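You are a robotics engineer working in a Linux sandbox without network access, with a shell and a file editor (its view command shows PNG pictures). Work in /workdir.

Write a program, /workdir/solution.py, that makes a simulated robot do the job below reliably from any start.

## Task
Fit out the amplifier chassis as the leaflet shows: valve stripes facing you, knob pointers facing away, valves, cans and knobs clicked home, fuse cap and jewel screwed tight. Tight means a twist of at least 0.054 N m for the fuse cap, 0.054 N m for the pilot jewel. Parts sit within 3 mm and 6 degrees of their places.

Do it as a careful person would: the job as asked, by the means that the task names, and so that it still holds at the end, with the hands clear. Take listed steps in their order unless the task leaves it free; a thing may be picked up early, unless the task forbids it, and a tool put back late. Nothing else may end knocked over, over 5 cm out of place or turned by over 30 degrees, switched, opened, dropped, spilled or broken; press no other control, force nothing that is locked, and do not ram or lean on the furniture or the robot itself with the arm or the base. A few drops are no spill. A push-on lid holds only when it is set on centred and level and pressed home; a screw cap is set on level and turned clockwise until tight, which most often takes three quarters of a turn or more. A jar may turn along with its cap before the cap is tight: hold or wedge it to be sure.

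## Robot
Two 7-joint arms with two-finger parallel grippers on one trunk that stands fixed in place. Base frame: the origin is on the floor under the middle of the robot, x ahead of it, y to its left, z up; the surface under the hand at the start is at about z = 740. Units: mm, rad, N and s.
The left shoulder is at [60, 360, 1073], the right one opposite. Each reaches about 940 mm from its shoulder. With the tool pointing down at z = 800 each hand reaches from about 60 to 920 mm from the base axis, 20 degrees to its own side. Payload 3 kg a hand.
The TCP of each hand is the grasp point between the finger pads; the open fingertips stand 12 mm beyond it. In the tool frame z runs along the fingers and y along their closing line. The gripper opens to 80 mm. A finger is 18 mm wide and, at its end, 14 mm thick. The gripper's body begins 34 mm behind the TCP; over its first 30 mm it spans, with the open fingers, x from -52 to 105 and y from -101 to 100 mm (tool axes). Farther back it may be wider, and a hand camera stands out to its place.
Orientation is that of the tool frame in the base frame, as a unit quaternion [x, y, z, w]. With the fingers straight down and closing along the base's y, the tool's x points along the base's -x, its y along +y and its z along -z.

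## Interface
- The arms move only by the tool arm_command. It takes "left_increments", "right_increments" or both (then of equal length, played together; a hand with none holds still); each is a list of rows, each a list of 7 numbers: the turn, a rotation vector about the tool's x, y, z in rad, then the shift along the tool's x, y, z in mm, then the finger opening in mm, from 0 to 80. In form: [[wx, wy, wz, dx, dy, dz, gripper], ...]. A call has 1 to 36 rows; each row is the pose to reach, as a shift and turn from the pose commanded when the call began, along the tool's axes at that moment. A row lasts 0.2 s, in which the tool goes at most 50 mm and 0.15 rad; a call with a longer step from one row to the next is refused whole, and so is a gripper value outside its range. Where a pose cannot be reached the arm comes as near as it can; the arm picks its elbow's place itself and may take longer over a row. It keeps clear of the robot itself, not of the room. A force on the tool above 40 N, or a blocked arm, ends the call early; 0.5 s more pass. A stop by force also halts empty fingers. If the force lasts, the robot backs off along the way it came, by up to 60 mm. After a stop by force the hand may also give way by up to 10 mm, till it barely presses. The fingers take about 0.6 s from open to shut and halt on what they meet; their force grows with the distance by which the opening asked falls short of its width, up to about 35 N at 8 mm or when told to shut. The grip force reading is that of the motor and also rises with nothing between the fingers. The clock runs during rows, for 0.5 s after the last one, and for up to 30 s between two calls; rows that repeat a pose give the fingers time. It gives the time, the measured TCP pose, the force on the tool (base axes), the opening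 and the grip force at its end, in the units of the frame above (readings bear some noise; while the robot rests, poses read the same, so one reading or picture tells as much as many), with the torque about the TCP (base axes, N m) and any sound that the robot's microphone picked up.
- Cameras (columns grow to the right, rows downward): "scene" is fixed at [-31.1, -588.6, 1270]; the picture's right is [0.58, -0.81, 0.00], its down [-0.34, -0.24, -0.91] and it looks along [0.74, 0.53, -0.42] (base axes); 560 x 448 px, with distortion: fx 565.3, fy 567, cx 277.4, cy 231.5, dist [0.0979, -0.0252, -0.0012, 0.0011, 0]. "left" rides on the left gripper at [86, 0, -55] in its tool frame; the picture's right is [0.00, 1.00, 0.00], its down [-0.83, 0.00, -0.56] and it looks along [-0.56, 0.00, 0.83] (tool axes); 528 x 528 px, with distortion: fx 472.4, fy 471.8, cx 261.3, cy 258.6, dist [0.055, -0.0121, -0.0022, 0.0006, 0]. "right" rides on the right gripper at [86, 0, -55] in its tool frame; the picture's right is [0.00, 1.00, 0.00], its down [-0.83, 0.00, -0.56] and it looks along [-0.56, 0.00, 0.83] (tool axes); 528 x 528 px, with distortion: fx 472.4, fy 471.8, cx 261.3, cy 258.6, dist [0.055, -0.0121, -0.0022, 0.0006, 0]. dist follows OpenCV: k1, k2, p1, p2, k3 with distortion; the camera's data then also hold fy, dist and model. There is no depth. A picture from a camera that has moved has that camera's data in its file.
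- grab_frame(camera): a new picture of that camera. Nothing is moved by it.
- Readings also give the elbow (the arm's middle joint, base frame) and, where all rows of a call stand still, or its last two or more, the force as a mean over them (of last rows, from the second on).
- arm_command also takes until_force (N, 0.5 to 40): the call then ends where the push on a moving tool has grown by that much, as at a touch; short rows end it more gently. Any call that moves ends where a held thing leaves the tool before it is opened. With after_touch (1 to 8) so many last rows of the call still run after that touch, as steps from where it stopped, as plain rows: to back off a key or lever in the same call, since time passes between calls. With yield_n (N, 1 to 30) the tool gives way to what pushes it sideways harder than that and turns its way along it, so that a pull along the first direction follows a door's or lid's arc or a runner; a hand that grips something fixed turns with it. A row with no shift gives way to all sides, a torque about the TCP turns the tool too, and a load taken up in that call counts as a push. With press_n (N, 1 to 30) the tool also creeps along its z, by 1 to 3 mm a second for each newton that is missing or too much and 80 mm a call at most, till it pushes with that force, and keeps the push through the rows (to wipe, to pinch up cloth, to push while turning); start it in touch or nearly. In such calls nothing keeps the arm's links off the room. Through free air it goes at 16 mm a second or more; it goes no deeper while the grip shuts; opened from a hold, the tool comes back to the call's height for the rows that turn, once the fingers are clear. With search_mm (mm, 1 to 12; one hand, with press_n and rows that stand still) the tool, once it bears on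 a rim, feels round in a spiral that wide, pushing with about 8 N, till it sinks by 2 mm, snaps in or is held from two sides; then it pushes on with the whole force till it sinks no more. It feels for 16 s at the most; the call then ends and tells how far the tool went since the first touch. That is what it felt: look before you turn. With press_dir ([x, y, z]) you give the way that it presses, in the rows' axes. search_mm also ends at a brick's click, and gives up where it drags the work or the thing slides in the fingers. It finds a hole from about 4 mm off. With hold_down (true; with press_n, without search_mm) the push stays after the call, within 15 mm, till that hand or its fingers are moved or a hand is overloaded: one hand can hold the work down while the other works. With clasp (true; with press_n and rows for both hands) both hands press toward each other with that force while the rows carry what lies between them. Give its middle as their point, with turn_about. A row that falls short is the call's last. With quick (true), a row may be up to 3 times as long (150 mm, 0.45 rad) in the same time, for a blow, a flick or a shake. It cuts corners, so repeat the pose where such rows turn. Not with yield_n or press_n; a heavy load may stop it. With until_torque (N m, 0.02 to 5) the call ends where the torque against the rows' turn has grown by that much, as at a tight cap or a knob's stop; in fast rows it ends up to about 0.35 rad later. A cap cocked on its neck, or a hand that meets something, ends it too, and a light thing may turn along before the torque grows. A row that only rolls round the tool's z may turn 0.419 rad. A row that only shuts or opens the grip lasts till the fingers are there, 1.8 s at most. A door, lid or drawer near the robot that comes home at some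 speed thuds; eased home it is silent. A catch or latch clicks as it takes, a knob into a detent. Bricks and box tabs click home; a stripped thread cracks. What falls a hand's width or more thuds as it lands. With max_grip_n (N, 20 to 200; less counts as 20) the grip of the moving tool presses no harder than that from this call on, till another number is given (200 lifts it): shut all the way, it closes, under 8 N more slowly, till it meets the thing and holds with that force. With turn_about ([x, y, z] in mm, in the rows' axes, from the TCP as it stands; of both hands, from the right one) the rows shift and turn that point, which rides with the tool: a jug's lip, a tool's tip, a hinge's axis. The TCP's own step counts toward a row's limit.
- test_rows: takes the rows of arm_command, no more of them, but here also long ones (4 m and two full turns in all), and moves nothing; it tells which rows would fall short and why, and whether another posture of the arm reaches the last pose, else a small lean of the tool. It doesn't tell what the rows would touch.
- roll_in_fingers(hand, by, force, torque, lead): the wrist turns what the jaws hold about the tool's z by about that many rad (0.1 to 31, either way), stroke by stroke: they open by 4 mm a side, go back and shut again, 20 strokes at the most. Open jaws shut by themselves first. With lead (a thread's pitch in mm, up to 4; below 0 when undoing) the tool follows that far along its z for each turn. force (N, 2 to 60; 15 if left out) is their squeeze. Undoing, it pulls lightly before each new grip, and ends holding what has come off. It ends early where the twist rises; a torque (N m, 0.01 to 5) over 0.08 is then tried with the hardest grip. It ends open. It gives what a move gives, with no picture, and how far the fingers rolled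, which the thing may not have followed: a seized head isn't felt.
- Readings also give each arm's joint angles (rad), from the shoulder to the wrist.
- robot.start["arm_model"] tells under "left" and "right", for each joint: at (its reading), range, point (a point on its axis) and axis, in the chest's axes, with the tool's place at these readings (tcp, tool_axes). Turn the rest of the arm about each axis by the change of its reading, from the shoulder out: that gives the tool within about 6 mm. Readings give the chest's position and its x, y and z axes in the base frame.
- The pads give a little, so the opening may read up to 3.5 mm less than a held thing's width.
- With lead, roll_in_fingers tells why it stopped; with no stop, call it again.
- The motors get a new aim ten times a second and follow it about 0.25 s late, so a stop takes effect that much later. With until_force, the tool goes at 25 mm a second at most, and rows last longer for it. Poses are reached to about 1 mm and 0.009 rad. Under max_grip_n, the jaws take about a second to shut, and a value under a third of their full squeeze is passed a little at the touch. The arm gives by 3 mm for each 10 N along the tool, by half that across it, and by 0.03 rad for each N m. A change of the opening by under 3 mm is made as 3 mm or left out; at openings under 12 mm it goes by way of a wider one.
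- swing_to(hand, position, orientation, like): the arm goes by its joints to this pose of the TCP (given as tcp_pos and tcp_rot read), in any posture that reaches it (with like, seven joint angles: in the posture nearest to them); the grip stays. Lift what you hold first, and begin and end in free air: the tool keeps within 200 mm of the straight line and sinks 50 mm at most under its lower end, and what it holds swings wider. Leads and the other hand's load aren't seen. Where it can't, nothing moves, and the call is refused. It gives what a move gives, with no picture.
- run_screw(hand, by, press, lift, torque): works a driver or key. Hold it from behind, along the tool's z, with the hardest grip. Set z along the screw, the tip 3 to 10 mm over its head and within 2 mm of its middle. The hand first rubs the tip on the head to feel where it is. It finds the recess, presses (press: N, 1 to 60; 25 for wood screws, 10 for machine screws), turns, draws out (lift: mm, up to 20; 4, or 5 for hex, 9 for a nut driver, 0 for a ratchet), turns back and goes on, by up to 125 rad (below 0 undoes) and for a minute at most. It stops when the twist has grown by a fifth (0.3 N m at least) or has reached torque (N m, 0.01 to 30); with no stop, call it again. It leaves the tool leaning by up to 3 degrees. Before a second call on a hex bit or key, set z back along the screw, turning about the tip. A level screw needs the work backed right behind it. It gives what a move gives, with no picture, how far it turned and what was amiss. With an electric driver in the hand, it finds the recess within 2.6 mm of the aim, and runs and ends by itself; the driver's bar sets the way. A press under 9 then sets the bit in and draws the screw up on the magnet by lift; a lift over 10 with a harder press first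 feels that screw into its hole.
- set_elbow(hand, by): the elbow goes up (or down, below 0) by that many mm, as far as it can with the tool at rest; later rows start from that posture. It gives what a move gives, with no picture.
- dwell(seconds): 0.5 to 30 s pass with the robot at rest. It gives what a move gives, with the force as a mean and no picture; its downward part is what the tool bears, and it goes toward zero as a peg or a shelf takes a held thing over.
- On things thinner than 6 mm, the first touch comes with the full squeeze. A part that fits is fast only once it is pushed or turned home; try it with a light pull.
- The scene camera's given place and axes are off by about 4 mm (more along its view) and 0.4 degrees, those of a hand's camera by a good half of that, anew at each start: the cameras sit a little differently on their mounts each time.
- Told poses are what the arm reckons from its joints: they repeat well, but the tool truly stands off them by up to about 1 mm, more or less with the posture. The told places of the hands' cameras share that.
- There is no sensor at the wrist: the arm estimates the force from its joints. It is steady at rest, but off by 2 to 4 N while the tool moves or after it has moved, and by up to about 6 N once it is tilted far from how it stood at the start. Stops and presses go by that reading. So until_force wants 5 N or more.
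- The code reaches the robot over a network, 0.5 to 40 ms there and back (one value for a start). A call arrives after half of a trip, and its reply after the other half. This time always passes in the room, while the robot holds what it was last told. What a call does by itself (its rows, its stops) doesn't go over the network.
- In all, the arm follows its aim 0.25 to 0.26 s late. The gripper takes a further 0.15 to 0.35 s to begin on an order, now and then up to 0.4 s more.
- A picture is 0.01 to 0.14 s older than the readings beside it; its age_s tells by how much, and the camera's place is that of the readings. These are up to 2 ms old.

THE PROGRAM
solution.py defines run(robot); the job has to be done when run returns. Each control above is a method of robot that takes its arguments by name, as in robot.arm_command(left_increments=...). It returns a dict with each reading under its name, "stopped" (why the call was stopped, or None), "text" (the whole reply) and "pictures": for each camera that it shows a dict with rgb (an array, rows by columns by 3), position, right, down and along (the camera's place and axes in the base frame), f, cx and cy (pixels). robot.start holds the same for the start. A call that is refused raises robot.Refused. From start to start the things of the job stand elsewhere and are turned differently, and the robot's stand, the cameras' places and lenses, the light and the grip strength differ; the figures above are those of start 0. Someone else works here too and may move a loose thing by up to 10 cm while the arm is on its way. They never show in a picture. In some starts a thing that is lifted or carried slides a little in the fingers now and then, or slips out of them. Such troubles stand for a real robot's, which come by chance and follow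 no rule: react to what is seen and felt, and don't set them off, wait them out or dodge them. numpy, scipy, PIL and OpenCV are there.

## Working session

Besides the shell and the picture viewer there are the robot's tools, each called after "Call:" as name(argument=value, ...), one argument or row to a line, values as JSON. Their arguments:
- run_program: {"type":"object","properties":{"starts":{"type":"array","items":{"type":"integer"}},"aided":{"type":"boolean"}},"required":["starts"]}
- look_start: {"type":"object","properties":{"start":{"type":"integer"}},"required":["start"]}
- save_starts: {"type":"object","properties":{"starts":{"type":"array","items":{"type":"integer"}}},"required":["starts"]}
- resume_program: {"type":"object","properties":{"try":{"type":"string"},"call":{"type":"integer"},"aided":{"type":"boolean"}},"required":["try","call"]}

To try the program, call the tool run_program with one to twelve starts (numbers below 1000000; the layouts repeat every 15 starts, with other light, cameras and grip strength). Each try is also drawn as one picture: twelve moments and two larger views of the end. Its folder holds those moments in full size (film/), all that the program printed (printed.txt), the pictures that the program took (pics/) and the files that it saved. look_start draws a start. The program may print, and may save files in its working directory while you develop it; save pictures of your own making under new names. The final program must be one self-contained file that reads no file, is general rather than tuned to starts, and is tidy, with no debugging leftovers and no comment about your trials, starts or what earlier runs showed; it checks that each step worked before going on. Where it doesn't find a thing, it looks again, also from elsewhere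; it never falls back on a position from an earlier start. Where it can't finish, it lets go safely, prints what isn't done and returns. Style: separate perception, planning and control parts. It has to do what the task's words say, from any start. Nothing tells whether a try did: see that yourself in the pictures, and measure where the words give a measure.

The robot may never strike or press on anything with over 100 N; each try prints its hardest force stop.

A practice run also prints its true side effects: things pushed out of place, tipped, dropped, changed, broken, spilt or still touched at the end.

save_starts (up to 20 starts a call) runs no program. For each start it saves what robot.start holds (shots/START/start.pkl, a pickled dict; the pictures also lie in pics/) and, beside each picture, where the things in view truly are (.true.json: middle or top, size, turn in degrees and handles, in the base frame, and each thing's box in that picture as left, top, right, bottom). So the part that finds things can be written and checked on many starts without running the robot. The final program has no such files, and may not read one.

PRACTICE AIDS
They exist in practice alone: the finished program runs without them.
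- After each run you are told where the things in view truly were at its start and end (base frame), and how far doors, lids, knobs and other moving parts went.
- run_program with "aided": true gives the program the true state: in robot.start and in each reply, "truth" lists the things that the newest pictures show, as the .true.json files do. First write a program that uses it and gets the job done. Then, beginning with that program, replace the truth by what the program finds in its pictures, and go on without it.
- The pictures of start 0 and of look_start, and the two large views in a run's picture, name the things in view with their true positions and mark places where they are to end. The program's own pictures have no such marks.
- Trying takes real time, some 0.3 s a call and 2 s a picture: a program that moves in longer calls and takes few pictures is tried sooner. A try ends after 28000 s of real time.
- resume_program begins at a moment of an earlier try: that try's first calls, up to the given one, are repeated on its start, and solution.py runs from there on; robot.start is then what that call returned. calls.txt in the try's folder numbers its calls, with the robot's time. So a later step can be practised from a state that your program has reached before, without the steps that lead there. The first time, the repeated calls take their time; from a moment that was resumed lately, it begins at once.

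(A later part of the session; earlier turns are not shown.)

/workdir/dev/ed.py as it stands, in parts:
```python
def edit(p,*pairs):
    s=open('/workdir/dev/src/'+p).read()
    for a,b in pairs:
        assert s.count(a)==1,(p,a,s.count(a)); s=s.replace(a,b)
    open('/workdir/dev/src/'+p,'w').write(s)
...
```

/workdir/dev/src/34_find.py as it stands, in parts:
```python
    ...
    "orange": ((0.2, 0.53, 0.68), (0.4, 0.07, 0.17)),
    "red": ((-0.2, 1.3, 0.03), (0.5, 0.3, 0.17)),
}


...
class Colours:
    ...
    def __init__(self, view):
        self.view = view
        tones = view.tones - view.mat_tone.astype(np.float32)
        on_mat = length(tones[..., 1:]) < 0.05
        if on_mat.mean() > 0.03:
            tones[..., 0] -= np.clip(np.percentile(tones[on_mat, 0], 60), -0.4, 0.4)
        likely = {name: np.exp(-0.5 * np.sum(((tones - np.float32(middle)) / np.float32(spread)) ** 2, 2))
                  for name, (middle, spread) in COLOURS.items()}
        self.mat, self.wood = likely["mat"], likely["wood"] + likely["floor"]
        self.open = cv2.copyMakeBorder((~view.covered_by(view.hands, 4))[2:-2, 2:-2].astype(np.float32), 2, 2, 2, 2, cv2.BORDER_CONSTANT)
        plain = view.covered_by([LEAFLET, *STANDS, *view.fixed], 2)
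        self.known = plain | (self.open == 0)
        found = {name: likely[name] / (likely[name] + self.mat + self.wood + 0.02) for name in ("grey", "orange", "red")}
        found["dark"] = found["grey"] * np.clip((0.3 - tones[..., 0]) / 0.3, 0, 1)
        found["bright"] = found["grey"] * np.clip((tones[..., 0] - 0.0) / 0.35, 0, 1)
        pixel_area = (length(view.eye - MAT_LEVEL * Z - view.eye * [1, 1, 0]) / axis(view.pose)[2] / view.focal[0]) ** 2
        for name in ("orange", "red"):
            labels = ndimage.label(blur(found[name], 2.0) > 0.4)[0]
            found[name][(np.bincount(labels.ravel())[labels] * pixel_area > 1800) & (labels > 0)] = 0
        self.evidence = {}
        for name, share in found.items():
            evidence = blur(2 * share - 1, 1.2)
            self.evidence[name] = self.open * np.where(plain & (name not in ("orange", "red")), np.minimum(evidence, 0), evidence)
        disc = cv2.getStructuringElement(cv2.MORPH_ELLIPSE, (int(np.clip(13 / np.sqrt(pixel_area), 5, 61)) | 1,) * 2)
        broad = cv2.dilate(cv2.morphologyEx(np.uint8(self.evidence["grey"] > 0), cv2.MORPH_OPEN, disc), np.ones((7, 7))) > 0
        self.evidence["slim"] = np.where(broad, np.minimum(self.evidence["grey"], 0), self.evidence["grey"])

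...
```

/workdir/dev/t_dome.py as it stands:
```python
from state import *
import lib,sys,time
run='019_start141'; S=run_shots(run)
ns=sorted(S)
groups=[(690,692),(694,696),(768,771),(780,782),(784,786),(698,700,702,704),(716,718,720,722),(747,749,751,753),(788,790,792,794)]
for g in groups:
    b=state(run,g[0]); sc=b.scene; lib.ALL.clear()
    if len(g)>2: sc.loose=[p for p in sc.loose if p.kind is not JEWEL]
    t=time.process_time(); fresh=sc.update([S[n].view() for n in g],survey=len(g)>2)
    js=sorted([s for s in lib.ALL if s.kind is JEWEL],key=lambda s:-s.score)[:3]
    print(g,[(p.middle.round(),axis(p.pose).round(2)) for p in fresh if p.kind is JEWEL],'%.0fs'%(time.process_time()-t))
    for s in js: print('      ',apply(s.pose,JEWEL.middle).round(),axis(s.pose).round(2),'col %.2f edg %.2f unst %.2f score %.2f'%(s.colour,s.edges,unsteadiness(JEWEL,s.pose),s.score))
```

```bash
cd /workdir/dev; export OMP_NUM_THREADS=1; PYTHONPATH=. python3 - <<'E'
from ed import *
edit('34_find.py',('''    "red": ((-0.2, 1.3, 0.03), (0.5, 0.3, 0.17)),
''','''    "red": ((-0.2, 1.3, 0.03), (0.5, 0.3, 0.17)),
    "ruby": ((-1.0, 1.75, 0.22), (0.55, 0.36, 0.2)),
'''),('''        self.mat, self.wood = likely["mat"], likely["wood"] + likely["floor"]
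''','''        likely["red"] += likely["ruby"]
        self.mat, self.wood = likely["mat"], likely["wood"] + likely["floor"]
'''))
E
python3 build.py lib; python3 t_dome.py; bash rundet.sh 2>&1 | cut -c1-200
```

```text
(690, 692) [(array([ 116., -422.,  -55.]), array([ 0., -0.,  1.]))] 2s
       [-112. -434.  -55.] [-0. -0.  1.] col 0.38 edg 0.37 unst 0.00 score 0.61
       [-112. -434.  -55.] [-0. -0.  1.] col 0.38 edg 0.37 unst 0.00 score 0.61
       [-104. -433.  -56.] [ 0.4   0.85 -0.34] col 0.53 edg 0.28 unst 0.00 score 0.55
(694, 696) [] 1s
       [ 113. -425.  -55.] [ 0.84 -0.55  0.01] col 0.46 edg 0.32 unst 0.00 score 0.55
       [ 123. -429.  -55.] [-0.8   0.58 -0.15] col 0.39 edg 0.21 unst 0.00 score 0.41
       [ 114. -422.  -55.] [-0. -0.  1.] col -0.02 edg 0.33 unst 0.00 score 0.37
(768, 771) [(array([ 112., -424.,  -55.]), array([-0.52,  0.36, -0.77]))] 1s
       [ 112. -424.  -55.] [-0.52  0.36 -0.77] col 0.49 edg 0.45 unst 0.00 score 0.70
       [ 112. -424.  -55.] [-0.48  0.35 -0.8 ] col 0.47 edg 0.39 unst 0.00 score 0.63
       [ 110. -429.  -54.] [ 0.37  0.4  -0.84] col 0.33 edg 0.29 unst 0.00 score 0.45
(780, 782) [] 2s
       [ 104. -425.  -55.] [-0.46  0.43 -0.78] col 0.30 edg 0.38 unst 0.00 score 0.53
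       [ 104. -425.  -55.] [-0.46  0.43 -0.78] col 0.30 edg 0.38 unst 0.00 score 0.53
       [ 107. -425.  -55.] [ 0.13 -0.99  0.01] col 0.39 edg 0.27 unst 0.00 score 0.47
(784, 786) [] 2s
       [ 106. -425.  -55.] [ 0.39 -0.92  0.  ] col 0.55 edg 0.26 unst 0.00 score 0.54
       [ 103. -428.  -55.] [ 0.98 -0.2   0.01] col 0.50 edg 0.23 unst 0.00 score 0.48
       [ 112. -434.  -55.] [-0.37  0.91 -0.18] col 0.51 edg 0.20 unst 0.00 score 0.45
(698, 700, 702, 704) [] 4s
(716, 718, 720, 722) [(array([ 112., -424.,  -56.]), array([-0.52,  0.48, -0.7 ]))] 4s
       [ 112. -424.  -56.] [-0.52  0.48 -0.7 ] col 0.63 edg 0.30 unst 0.00 score 0.62
       [ 100. -414.  -55.] [ 0.93 -0.37 -0.03] col 0.35 edg 0.13 unst 0.00 score 0.30
       [-29.  64.   9.] [-0.4   0.92 -0.06] col 0.24 edg 0.17 unst 0.00 score 0.29
(747, 749, 751, 753) [(array([ 113., -423.,  -55.]), array([-0.5 ,  0.39, -0.78]))] 5s
       [ 113. -423.  -55.] [-0.5   0.39 -0.78] col 0.67 edg 0.45 unst 0.00 score 0.79
       [ 112. -424.  -55.] [ 0. -0.  1.] col -0.10 edg 0.34 unst 0.00 score 0.34
       [  98. -415.  -55.] [ 0.87 -0.49 -0.  ] col 0.35 edg 0.13 unst 0.00 score 0.31
(788, 790, 792, 794) [(array([ 106., -425.,  -55.]), array([ 0.54, -0.84,  0.  ]))] 6s
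       [ 106. -425.  -55.] [ 0.54 -0.84  0.  ] col 0.52 edg 0.27 unst 0.00 score 0.53
       [ 112. -436.  -55.] [-0.02  0.98 -0.19] col 0.41 edg 0.31 unst 0.00 score 0.52
       [ 112. -435.  -55.] [-0.    1.   -0.09] col 0.35 edg 0.31 unst 0.00 score 0.48
0 1.1 14.8 screening can [ 121. -395.  -36.] t78 e[ 2.1  1.  -0.1] a20 c0.60 e0.42
   pointer knob [-169. -302.  -44.] t0 e[2.6 2.3 2.4] a89 c0.64 e0.34
   pointer knob [ -35. -271.  -44.] t0 e[1.6 0.2 2.4] a89 c0.75 e0.20
   pointer knob [   2. -344.  -44.] t0 e[2.7 2.5 2.4] a89 c0.66 e0.26
   rivals rectifi[-13 268]0.38/0.25 pilot j[-23 133]0.33/0.24
1 1.2 12.7 pointer knob [  76. -351.  -45.] t0 e[-3.6 -1.3  0.5] a9 c0.67 e0.22
   pointer knob [-143. -343.  -45.] t0 e[-4.1  2.   2.7] a88 c0.52 e0.31
   pointer knob [-165. -394.  -57.] t0 e[-5.2  0.7  2.7] a89 c0.60 e0.27
   pointer knob [ 203. -348.  -45.] t0 e[-0.9  0.4  2.7] a90 c0.48 e0.42
   screening can [  90. -257.  -34.] t90 e[-2.4 -2.2  1.2] a6 c0.78 e0.37
   rivals power v[147 280]0.42/0.31 rectifi[134 395]0.33/0.29
2 0.8 9.7 pointer knob [ -90. -282.  -44.] t0 e[1.6 2.  2.6] a90 c0.65 e0.30
   pointer knob [ -50. -340.  -44.] t0 e[-0.6  3.1  2.6] a89 c0.58 e0.35
   pointer knob [-109. -347.  -44.] t0 e[1.4 2.2 2.5] a88 c0.55 e0.33
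   rivals rectifi[-168  365]0.36/0.22 rectifi[-156  378]0.35/0.21
3 0.9 10.5 pointer knob [ 117. -365.  -44.] t0 e[ 0.2 -1.4  2.1] a86 c0.66 e0.30
   pointer knob [ -29. -286.  -44.] t0 e[-0.8 -0.8  2.1] a89 c0.75 e0.20
   EXTRA pilot jewel [ -41. -224.  -43.] c0.60 e0.28
   rivals power v[147 304]0.41/0.26 power v[156 299]0.37/0.23
4 0.8 13.2 pointer knob [-159. -341.  -44.] t0 e[ 2.4 -2.9  2.4] a88 c0.61 e0.27
   pointer knob [ -31. -348.  -44.] t0 e[-0.3  1.   2.3] a89 c0.73 e0.21
   rivals power v[161 328]0.38/0.23 screeni[  81 -416]0.39/0.17
5 1.1 13.0 preamp valve [-77. 377. -38.] t90 e[ 0.3 -0.9 -0.9] a8 c0.66 e0.46
   pointer knob [-141. -394.  -56.] t0 e[-0.8 -0.3  2.1] a87 c0.55 e0.35
   pointer knob [ -41. -283.  -44.] t0 e[2.2 1.5 2.4] a88 c0.70 e0.24
   pointer knob [ 175. -353.  -44.] t0 e[-0.  -1.3  2.1] a88 c0.60 e0.36
   pointer knob [-189. -317.  -56.] t0 e[-0.6 -3.3  2.2] a89 c0.53 e0.38
   rivals mains f[ 74 546]0.36/0.37 rectifi[-163  178]0.31/0.24
6 1.1 13.8 power valve [115. 254.   2.] t0 e[ 0.2 -0.3 -1.5] a1 c0.23 e0.34
   screening can [ -59. -409.  -40.] t97 e[ 0.4 -2.9 -4.8] a5 c0.62 e0.30
   pointer knob [-121. -297.  -44.] t0 e[ 1.8 -3.3  1.9] a88 c0.58 e0.31
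   pointer knob [-133. -349.  -44.] t0 e[ 3.8 -0.9  1.8] a87 c0.65 e0.31
   pointer knob [-185.  -27.  -51.] t42 e[ 4.  -2.7 -3.3] a45 c0.52 e0.32
   pilot jewel [  89. -420.  -55.] t90 e[ 1.5  0.6 -0.5] a141 c0.69 e0.40
   rivals pilot j[-24  71]0.27/0.29 power v[-24 452]0.39/0.21
7 1.1 13.0 pointer knob [  19. -333.  -43.] t0 e[-1.1 -0.4  1.6] a88 c0.65 e0.26
   pointer knob [ 132. -394.  -50.] t39 e[-2.8  2.9 -3.5] a89 c0.37 e0.33
   pointer knob [-149. -231.  -43.] t0 e[2.1 2.4 1.7] a88 c0.62 e0.33
   pointer knob [  74. -301.  -43.] t0 e[ 1.2 -0.9  1.6] a90 c0.61 e0.34
   rivals power v[ 68 282]0.39/0.29 power v[ 67 283]0.39/0.28
8 0.7 9.5 screening can [   0. -387.  -34.] t90 e[-0.2 -1.2  4.2] a4 c0.70 e0.36
   rivals power v[-36 325]0.37/0.22 power v[-22 328]0.34/0.21
9 0.7 9.7 pointer knob [-184. -317.  -51.] t40 e[-0.8 -3.2 -3. ] a89 c0.46 e0.45
   pointer knob [ -21. -366.  -44.] t0 e[-2.   2.   1.8] a90 c0.61 e0.32
   pointer knob [  61. -394.  -56.] t0 e[-2.8 -3.3  1.9] a83 c0.62 e0.31
   rivals power v[-103  192]0.41/0.25 power v[-140  170]0.34/0.24
10 0.9 14.5 pointer knob [-162.   -4.  -43.] t0 e[ 2.7 -2.   1.2] a88 c0.63 e0.28
   pointer knob [-138.   48.  -43.] t0 e[ 0.1 -2.2  1.2] a89 c0.72 e0.23
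   pointer knob [-147. -135.  -43.] t0 e[2.5 0.8 1.3] a89 c0.57 e0.33
   rivals rectifi[-175  484]0.45/0.31 rectifi[-176  481]0.47/0.21
11 0.7 9.7 power valve [-171.    3.  -38.] t89 e[0.3 0.3 0.5] a12 c0.60 e0.41
   pointer knob [-167.  -62.  -45.] t0 e[ 2. -2.  3.] a89 c0.64 e0.46
   pointer knob [-149. -219.  -45.] t0 e[0.7 0.5 3. ] a88 c0.74 e0.23
   rivals power v[148 226]0.40/0.36 power v[151 227]0.39/0.27
```

```bash
cd /workdir/dev; cat src/42_grasps.py src/50_control.py
```

```text
# =============================================================================
# Planning: grasps
# =============================================================================

STANDOFF = 50.0
PLAY = 12.0             # by how much the jaws are wider than a part when they come or go
CORD_HEIGHT = 10.0      # fingers that shut lower than this among clutter may catch a cord that the part hides


def hand_room(tools, opening, obstacles, enough=12.0, floor=0.0):
    """Clearance of a hand at tool poses, its body needing more than its fingers; exact only above the floor."""
    room = clearance(tools, finger_points(round(opening)), obstacles, enough)
    left = room > floor
    room[left] = np.minimum(room[left], clearance(tools[left], HAND_POINTS, obstacles, enough + 1) - 1)
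    return room


def approach_room(tools, opening, obstacles, enough=12.0, floor=0.0):
    """Clearance of a hand on its straight way in to tool poses."""
    room = np.full(len(tools), enough)
    for back in (0, 10, 22, 36, STANDOFF):
        left = room > floor
        room[left] = np.minimum(room[left], hand_room(tools[left] @ shift(z=-back), opening, obstacles, enough, floor))
    return room


def outside_hand(kind, grasps):
    return grasps[clearance(grasps, HAND_POINTS, kind.body) > 4]


@cache
def final_grasps(kind):
    """Grasps in which a part can be fitted, and the hand's camera sees its mark."""
    if kind is KNOB:
        return grasp_poses(*grid([kind.crown], (0, -12, 12, -20), np.arange(0, 360, 15)))
    rolls = (0, -12, 12, -25, 25, -38, 38) if kind in MARKED else np.arange(0, 360, 30)
    grasps = grasp_poses(*grid([kind.crown], [0], rolls))
    return np.r_[grasps, upended(kind, np.eye(4)) @ grasps] if kind is FUSE else grasps


def is_final(kind, grasp):
    """Whether a grasp is near enough to a final one."""
    station = apply(grasp, Z * PAD_MIDDLE)[2] - kind.crown
    pitch, roll = np.degrees(np.arctan2([-grasp[2, 0], grasp[0, 1]], [-grasp[2, 2], -grasp[1, 1]]))
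    return -12 < station < 8 and (-26 if kind is KNOB else -15) < pitch < 16 and (kind.family != "valve" or abs(roll) < 50)


def plan_seating(arm, seat, grip, obstacles, floor=0.5):
    """The tool pose that best puts a part so gripped on its seat, and how far it can be screwed from there; or None."""
    yaws = np.zeros(1) if seat.kind in MARKED else np.arange(360.0, 0.0, -5.0)
    tools = seat.pose @ turn(Z, yaws) @ inverse(grip)
    room = hand_room(tools, seat.kind.width + (PLAY if seat.fastening == SCREWED else 8), obstacles, 8)
    if room.max() < floor or not is_final(seat.kind, inverse(grip)):
        return None
    joints, strain = postures(arm, tools, obstacles, shift(z=seat.entry + 25) @ tools)
    costs = np.where(room > floor, strain + 5 / np.maximum(room, floor), np.inf)
    for stroke in (120, 90, 60, 30) if seat.fastening == SCREWED else (0,):
        window = (np.arange(len(yaws))[:, None] + np.arange(stroke // 5 + 1)) % len(yaws)
        smooth = abs(np.diff(joints[window], axis=1)).max((1, 2), initial=0) < 0.5
        worst = np.where(smooth, costs[window].max(1), np.inf)
        if worst.min() < (4 if stroke > 30 else np.inf):
            return tools[worst.argmin()], stroke
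    return None


def twisting_room(tools, kind, obstacles):
    """How much room there is at tool poses to try a part's twist: for the jaws to open, and for the hand to turn on."""
    opening = kind.width + PLAY
    return np.minimum(clearance(tools, finger_points(round(opening)), obstacles, 15), 2.5 * hand_room(tools @ turn(Z, 9), opening, obstacles))


def share_part(kind, held, visits):
    """Clearance between a hand that holds a part and then leaves, and another that comes to each of some grasps."""
    opening = kind.width + PLAY
    room = approach_room(visits, opening, hand_solids(held, opening), floor=2)
    for back in (20, STANDOFF):
        left = room > 2
        room[left] = np.minimum(room[left], hand_room(visits[left], opening, hand_solids(held @ shift(z=-back), opening), floor=2))
    return room


@cache
def relay_grasps(kind):
    """Grasps in which a long part is passed on (the final ones first), and which pairs of them go together."""
    rolls, foot = np.arange(0, 360, 45), kind.waists[0]
    others = [grasp_poses(*grid([kind.crown], (0, -90), rolls)), grasp_poses(*grid([foot], (90, 135, 180), rolls))]
    grasps = np.concatenate([final_grasps(kind), outside_hand(kind, np.concatenate(others))])
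    return grasps, np.array([share_part(kind, grasp, grasps) > 3 for grasp in grasps])


def upright_attitudes(kind, grasp):
    """Tilts and poses in which a hand can leave a part on the ground so that it comes to stand."""
    righting = unit(np.cross(axis(grasp), -Z))
    for tilt in (0, 10, 20) if kind.family == "small" else (0,):
        tilted = turn(righting, tilt)
        tilted = shift(z=-kind.lowest_line(tilted)[:, 2].min()) @ tilted
        if angle_between(axis(tilted @ grasp), -Z) < 58 and apply(tilted @ grasp, hand_points(kind.width + PLAY))[..., 2].min() > 1:
            yield tilt, tilted


def lying_attitudes(kind, grasp):
    """Tilts and poses in which a hand can lay a part down, if need be with one end raised."""
    lying = inverse(frame_along((0.3 * grasp[:3, 0] - axis(grasp)) * [1, 1, 0], Z, kind.middle))
    for tilt in (0, 12, 24):
        tilted = turn(Y, tilt * np.sign(axis(grasp)[2])) @ lying
        tilted = shift(z=-kind.lowest_line(tilted)[:, 2].min()) @ tilted
        if apply(tilted @ grasp, HAND_POINTS)[..., 2].min() > 3:
            yield tilt, tilted


class Routes:
    """For one seat: which final grasps each arm can use, and how many handovers other grasps are from them."""

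    def __init__(self, arms, seat, obstacles):
        self.kind, finals = seat.kind, final_grasps(seat.kind)
        tried = finals if seat.kind in MARKED else finals[:1]
        self.usable = {arm.side: np.resize([bool(plan_seating(arm, seat, inverse(grasp), obstacles, 2)) for grasp in tried], len(finals))
                       for arm in arms}
        self.by_hand = seat.kind.family != "small"
        if self.by_hand:
            self.grasps, pairs = relay_grasps(seat.kind)
            self.steps = {side: np.r_[np.where(usable, 0.0, np.inf), np.full(len(self.grasps) - len(finals), np.inf)]
                          for side, usable in self.usable.items()}
            for side, other in [("left", "right"), ("right", "left")] * 3:
                self.steps[side] = np.minimum(self.steps[side], 1 + np.where(pairs, self.steps[other], np.inf).min(1))

    def visits(self, guest, held):
        """Grasps for the guest to take over a held part, the best first, and the handovers that they cost."""
        room = share_part(self.kind, held, self.grasps)
        cost = np.where(room > 3, 1 + self.steps[guest.side] + 1 / np.maximum(room, 3), np.inf) + np.arange(len(room)) / 1000
        order = np.argsort(cost)[:np.isfinite(cost).sum()]
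        return self.grasps[order], cost[order]

    def effort(self, arm, guest, part, grasp):
        """Roughly how many changes of grip lie between picking a part in this grasp and fitting it."""
        known, askew = part.marked or self.kind not in MARKED, gap(final_grasps(self.kind), grasp)[1]
        if known and is_final(self.kind, grasp) and self.usable[arm.side][askew.argmin()]:
            return askew.min() / 20
        if not self.by_hand:
            changes = [first + tilt / 20 for first, attitudes in ((1.5, upright_attitudes), (4, lying_attitudes))
                       for tilt, _ in itertools.islice(attitudes(self.kind, grasp), 1)]
            return min(changes, default=9)
        guesses = [0] if known else (0, 50, -50)
        return np.mean([min(self.visits(guest, turn(Z, -guess) @ grasp)[1].min(initial=9), 9) for guess in guesses])


def pick_grasps(part, skews):
    """Grasps from above for a part as it lies or stands, and how much less sure each is than the best.

    Jaws that come skewed turn the part square to themselves as they shut."""
    kind = part.kind
    up = inverse(part.pose)[:3, :3] @ Z
    facing_up = np.degrees(np.arctan2(up[1], up[0]))
    if kind.family == "small":
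        pitches, backs = (12, 20, 28, 36, 44, 52, 62, 75, 90, 105, 120), (0, 2.5, 5.5)
    else:
        pitches, backs = (30, 45, 60, 75, 90, 105, 120, 135), (0, 3, 6.9 if kind is FUSE else 5.5)
    if stands(part.pose):
        rolls = np.arange(0, 360, 30 if kind in (CAP, JEWEL) else 15)
        stations, pitches = [kind.crown, kind.crown + 5, *[w for w in kind.waists if w > 40]], [0, *pitches[:6]]
    else:
        rolls, stations = facing_up + np.arange(-40, 41, 10), kind.waists
    station, pitch, roll, back, skew, mirrored = grid(stations, pitches, rolls, backs, skews, (0, 1))
    grasps = grasp_poses(station, pitch * (1 - 2 * mirrored), roll + 180 * mirrored) @ shift(z=-back) @ turn(Z, skew)
    if on_its_head(part.pose):
        grasps = upended(kind, np.eye(4)) @ grasps
    lean = angle_between(axis(part.pose @ grasps), -Z)
    sideways = np.degrees(np.arcsin(np.clip(abs((part.pose @ grasps)[:, 2, 1]), 0, 1)))
    overhang = np.maximum(abs(station - kind.length / 2) - (kind.length / 2 - 14), 0) * (kind.length > 60)
    doubt = back / 3.5 + abs(skew) / 8 + (lean / 50) ** 2 + sideways / 25 + overhang / 6 + 0.8 * (stands(part.pose) & (station > kind.crown))
    keep = (lean < 62) & ~((pitch == 0) & (mirrored == 1)) & ~(stands(part.pose) & (station + back > kind.crown + 6.5))
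    keep[keep] = clearance(grasps[keep], HAND_POINTS, kind.body) > 4
    return grasps[keep], doubt[keep]


@dataclass
class Pick:
    arm: object
    part: Part
    grasp: np.ndarray
    opening: float
    cost: float
    effort: float


def clear_grasps(part, obstacles, skews=(0,)):
    """The grasps for which the hand has room, the surest first, with their openings and costs."""
    grasps, doubt = pick_grasps(part, skews)
    tools = part.pose @ grasps
    ground = [solid for solid in obstacles if solid in (TABLE, MAT)]
    others = [solid for solid in obstacles if solid not in ground and solid.distance(part.middle[None])[0] < 330]
    if any(isinstance(solid, Footprint) and solid.distance(part.middle[None])[0] < part.kind.length / 2 + 10 for solid in others):
        doubt = doubt + 1.5 * (CORD_HEIGHT - clearance(tools, finger_points(round(part.kind.width)), [TABLE], CORD_HEIGHT))
    shuts = clearance(tools, finger_points(round(part.kind.width)), others + ground, 1) > 0
    costs, openings = np.full(len(grasps), np.inf), np.zeros(len(grasps))
    for play in (14, 9, 5):
        opening, left = part.kind.width + play, np.flatnonzero(shuts & (costs > doubt + 6 / (play / 2)))
        above = hand_room(tools[left], opening, ground, 4)
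        left, above = left[above > 0.6], above[above > 0.6]
        room = np.minimum(approach_room(tools[left], opening, others, 7, 0.8), play / 2 - 11 * abs(grasps[left, 2, 1]))
        cost = np.where(room > 0.8, doubt[left] + 6 / np.maximum(room, 0.8) + 1 / (above + 0.5), np.inf)
        better = cost < costs[left]
        costs[left[better]], openings[left[better]] = cost[better], opening
    order = np.argsort(costs)[:np.isfinite(costs).sum()]
    return grasps[order], openings[order], costs[order]


def plan_pick(arms, part, obstacles, effort):
    """The best way for either arm to pick a part up, or None."""
    found = clear_grasps(part, obstacles)
    if found[2].min(initial=np.inf) > 7 and not stands(part.pose):
        found = clear_grasps(part, obstacles, (0, -12, 12))
    grasps, openings, costs = (column[:250] for column in found)
    if not len(grasps):
        return None
    tools, best = part.pose @ grasps, None
    for arm, guest in (arms, arms[::-1]):
        total = costs + 0.6 * postures(arm, tools, obstacles, tools @ shift(z=-STANDOFF), shift(z=STANDOFF) @ tools)[1]
        for i in np.argsort(total)[:None if part.kind.family == "small" else 60]:
            if total[i] < (best.cost if best else np.inf):
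                changes = effort(arm, guest, part, grasps[i])
                if best is None or total[i] + 1.2 * changes < best.cost:
                    best = Pick(arm, part, grasps[i], openings[i], total[i] + 1.2 * changes, changes)
    return best


# =============================================================================
# Control: one arm
# =============================================================================

class Trouble(Exception):
    """A step did not work out."""


class Lost(Trouble):
    """A part is not where it was thought to be."""


class Arm:
    """One arm with its gripper and camera."""

    MOST_ROWS = 36
    GIVE = 0.35         # mm by which the arm gives way to each newton along the tool

    def __init__(self, robot, side):
        self.robot, self.side, self.reading = robot, side, robot.start
        self.base, self.jaws, self.mount, self.mat_tone = np.eye(4), WIDE_OPEN, CAMERA, None
        self.chain, self.part, self.sounds = None, None, []
        self.failed = []        # poses at which steps for the present seat have gone wrong
        self.stalls = 0         # tries to park it since that last worked
        self.reckon_from(np.eye(4))

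    def reckon_from(self, place):
        """Makes this pose the origin of all poses that the arm takes and tells."""
        start = self.robot.start
        self.base = inverse(place) @ self.base
        chest = frame(np.array(start["chest axes"], float).T, start["chest position"])
        self.chain = Chain(start["arm_model"][self.side], self.base @ chest)

    def read(self, name):
        return np.array(self.reading[f"{self.side}_{name}"], float)

    @property
    def pose(self):
        return self.base @ frame(Rotation.from_quat(self.read("tcp_rot")).as_matrix(), self.read("tcp_pos"))

    @property
    def joints(self):
        return self.read("joint angles")

    @property
    def opening(self):
        return float(self.read("opening"))

    @property
    def force(self):
        return self.base[:3, :3] @ self.read("force")

    def send(self, control, **arguments):
        try:
            self.reading = control(**arguments)
        except self.robot.Refused as refusal:
            raise Trouble(f"a move of the {self.side} arm was refused: {refusal}") from refusal
        self.sounds += [line for line in self.reading["text"].splitlines() if line.startswith("heard")]
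        if self.part and not self.jaws and (not self.grips(self.part.kind) or "left the tool" in (self.reading["stopped"] or "")):
            kind, self.part = self.part.kind, None
            self.set_jaws(kind.width + PLAY)
            raise Lost(f"the {kind.name} left the {self.side} hand")

    def grips(self, kind):
        """Whether the shut jaws stand as far apart as a part of this kind is wide."""
        return max(kind.width - 8, 2.0) < self.opening < kind.width + 4

    def raise_elbow(self):
        """Brings the elbow, which strays as the hand moves about, back to its highest place."""
        highest = self.chain.solve(self.pose[None], self.joints, rewind=False)[0][0]
        rise = np.diff(self.chain.forward(np.array([self.joints, highest]))[1][:, 3, 2])[0]
        if rise > 8:
            before, t0 = self.pose, self.reading.get("clock", 0)  #D
            self.send(self.robot.set_elbow, hand=self.side, by=float(rise + 5))
            print('elbow', self.side, 'rise %.0f' % rise, 'off', np.round(self.joints - highest, 2).tolist(), 'moved', np.round(gap(before, self.pose), 2).tolist())  #D

    def command(self, poses, **options):
        """Sends one row for each pose; tells whether all of them ran."""
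        for first in range(0, len(poses), self.MOST_ROWS):
            chunk = poses[first:first + self.MOST_ROWS]
            steps = inverse(self.pose) @ chunk
            rows = np.c_[rotation_vector(steps), origin(steps), np.full(len(chunk), self.jaws)]
            self.send(self.robot.arm_command, **{f"{self.side}_increments": rows.tolist()}, **options)
            distance, angle = gap(chunk[-1], self.pose)
            if self.reading["stopped"] or distance > 12 or angle > 4:
                return False
        return True

    def follow(self, path, speed=40.0, turn_speed=7.0, **options):
        """Goes through the poses of a path after its first, which is about where the tool is."""
        return self.command(paced(np.r_[[self.pose], path[1:]], speed, turn_speed), **options)

    def move(self, goal, speed=40.0, turn_speed=7.0, **options):
        return self.follow(np.array([self.pose, goal]), speed, turn_speed, **options)

    def reach(self, goal, speed=15.0, within=0.25):
        """Moves to a pose in free air, and trims what is left over."""
        for _ in range(3):
            distance, angle = gap(self.pose, goal)
            if (distance < within and angle < within) or not self.move(goal, speed, 5.0):
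                break
        return gap(self.pose, goal)[0] < 2.5

    def feel(self, goal, force, speed=5.0):
        """Moves towards a pose until something is in the way, and tells how far short of it that was."""
        for _ in range(4):
            before = gap(self.pose, goal)[0]
            if self.move(goal, speed, until_force=force) or before - gap(self.pose, goal)[0] < 1.0:
                break
        return gap(self.pose, goal)[0]

    def swing_to(self, goal):
        """Goes to a pose by the joints, into about the posture of the start."""
        goal = inverse(self.base) @ goal
        self.send(self.robot.swing_to, hand=self.side, position=origin(goal).tolist(),
                  orientation=Rotation.from_matrix(goal[:3, :3]).as_quat().tolist(), like=self.chain.home.tolist())

    def stay(self, rows=1, **options):
        return self.command(np.array([self.pose] * rows), **options)

    def set_jaws(self, opening, **options):
        self.jaws = float(min(opening, WIDE_OPEN))
        self.stay(**options)

    def press(self, force, path=None, **options):
        """Pushes straight down, standing or along a path, and then takes the load off again."""
        self.command(np.array([self.pose] * 8) if path is None else path, press_n=force, press_dir=(-self.pose[2, :3]).tolist(), **options)
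        print('   pressing', self.force, np.round(self.read("wrist_torque"), 2).tolist())  #D
        self.move(shift(z=self.GIVE * np.clip(self.force[2], 0, force)) @ self.pose, 2.5, until_force=5)

    def resists_twist(self, torque):
        """Whether what is between the fingers holds against this clockwise twist; the jaws end open."""
        self.send(self.robot.roll_in_fingers, hand=self.side, by=0.15, force=20, torque=torque, lead=THREAD_PITCH)
        return "twist" in (self.reading["stopped"] or "")

    def picture(self):
        return self.robot.grab_frame(camera=self.side)["pictures"][self.side]
```

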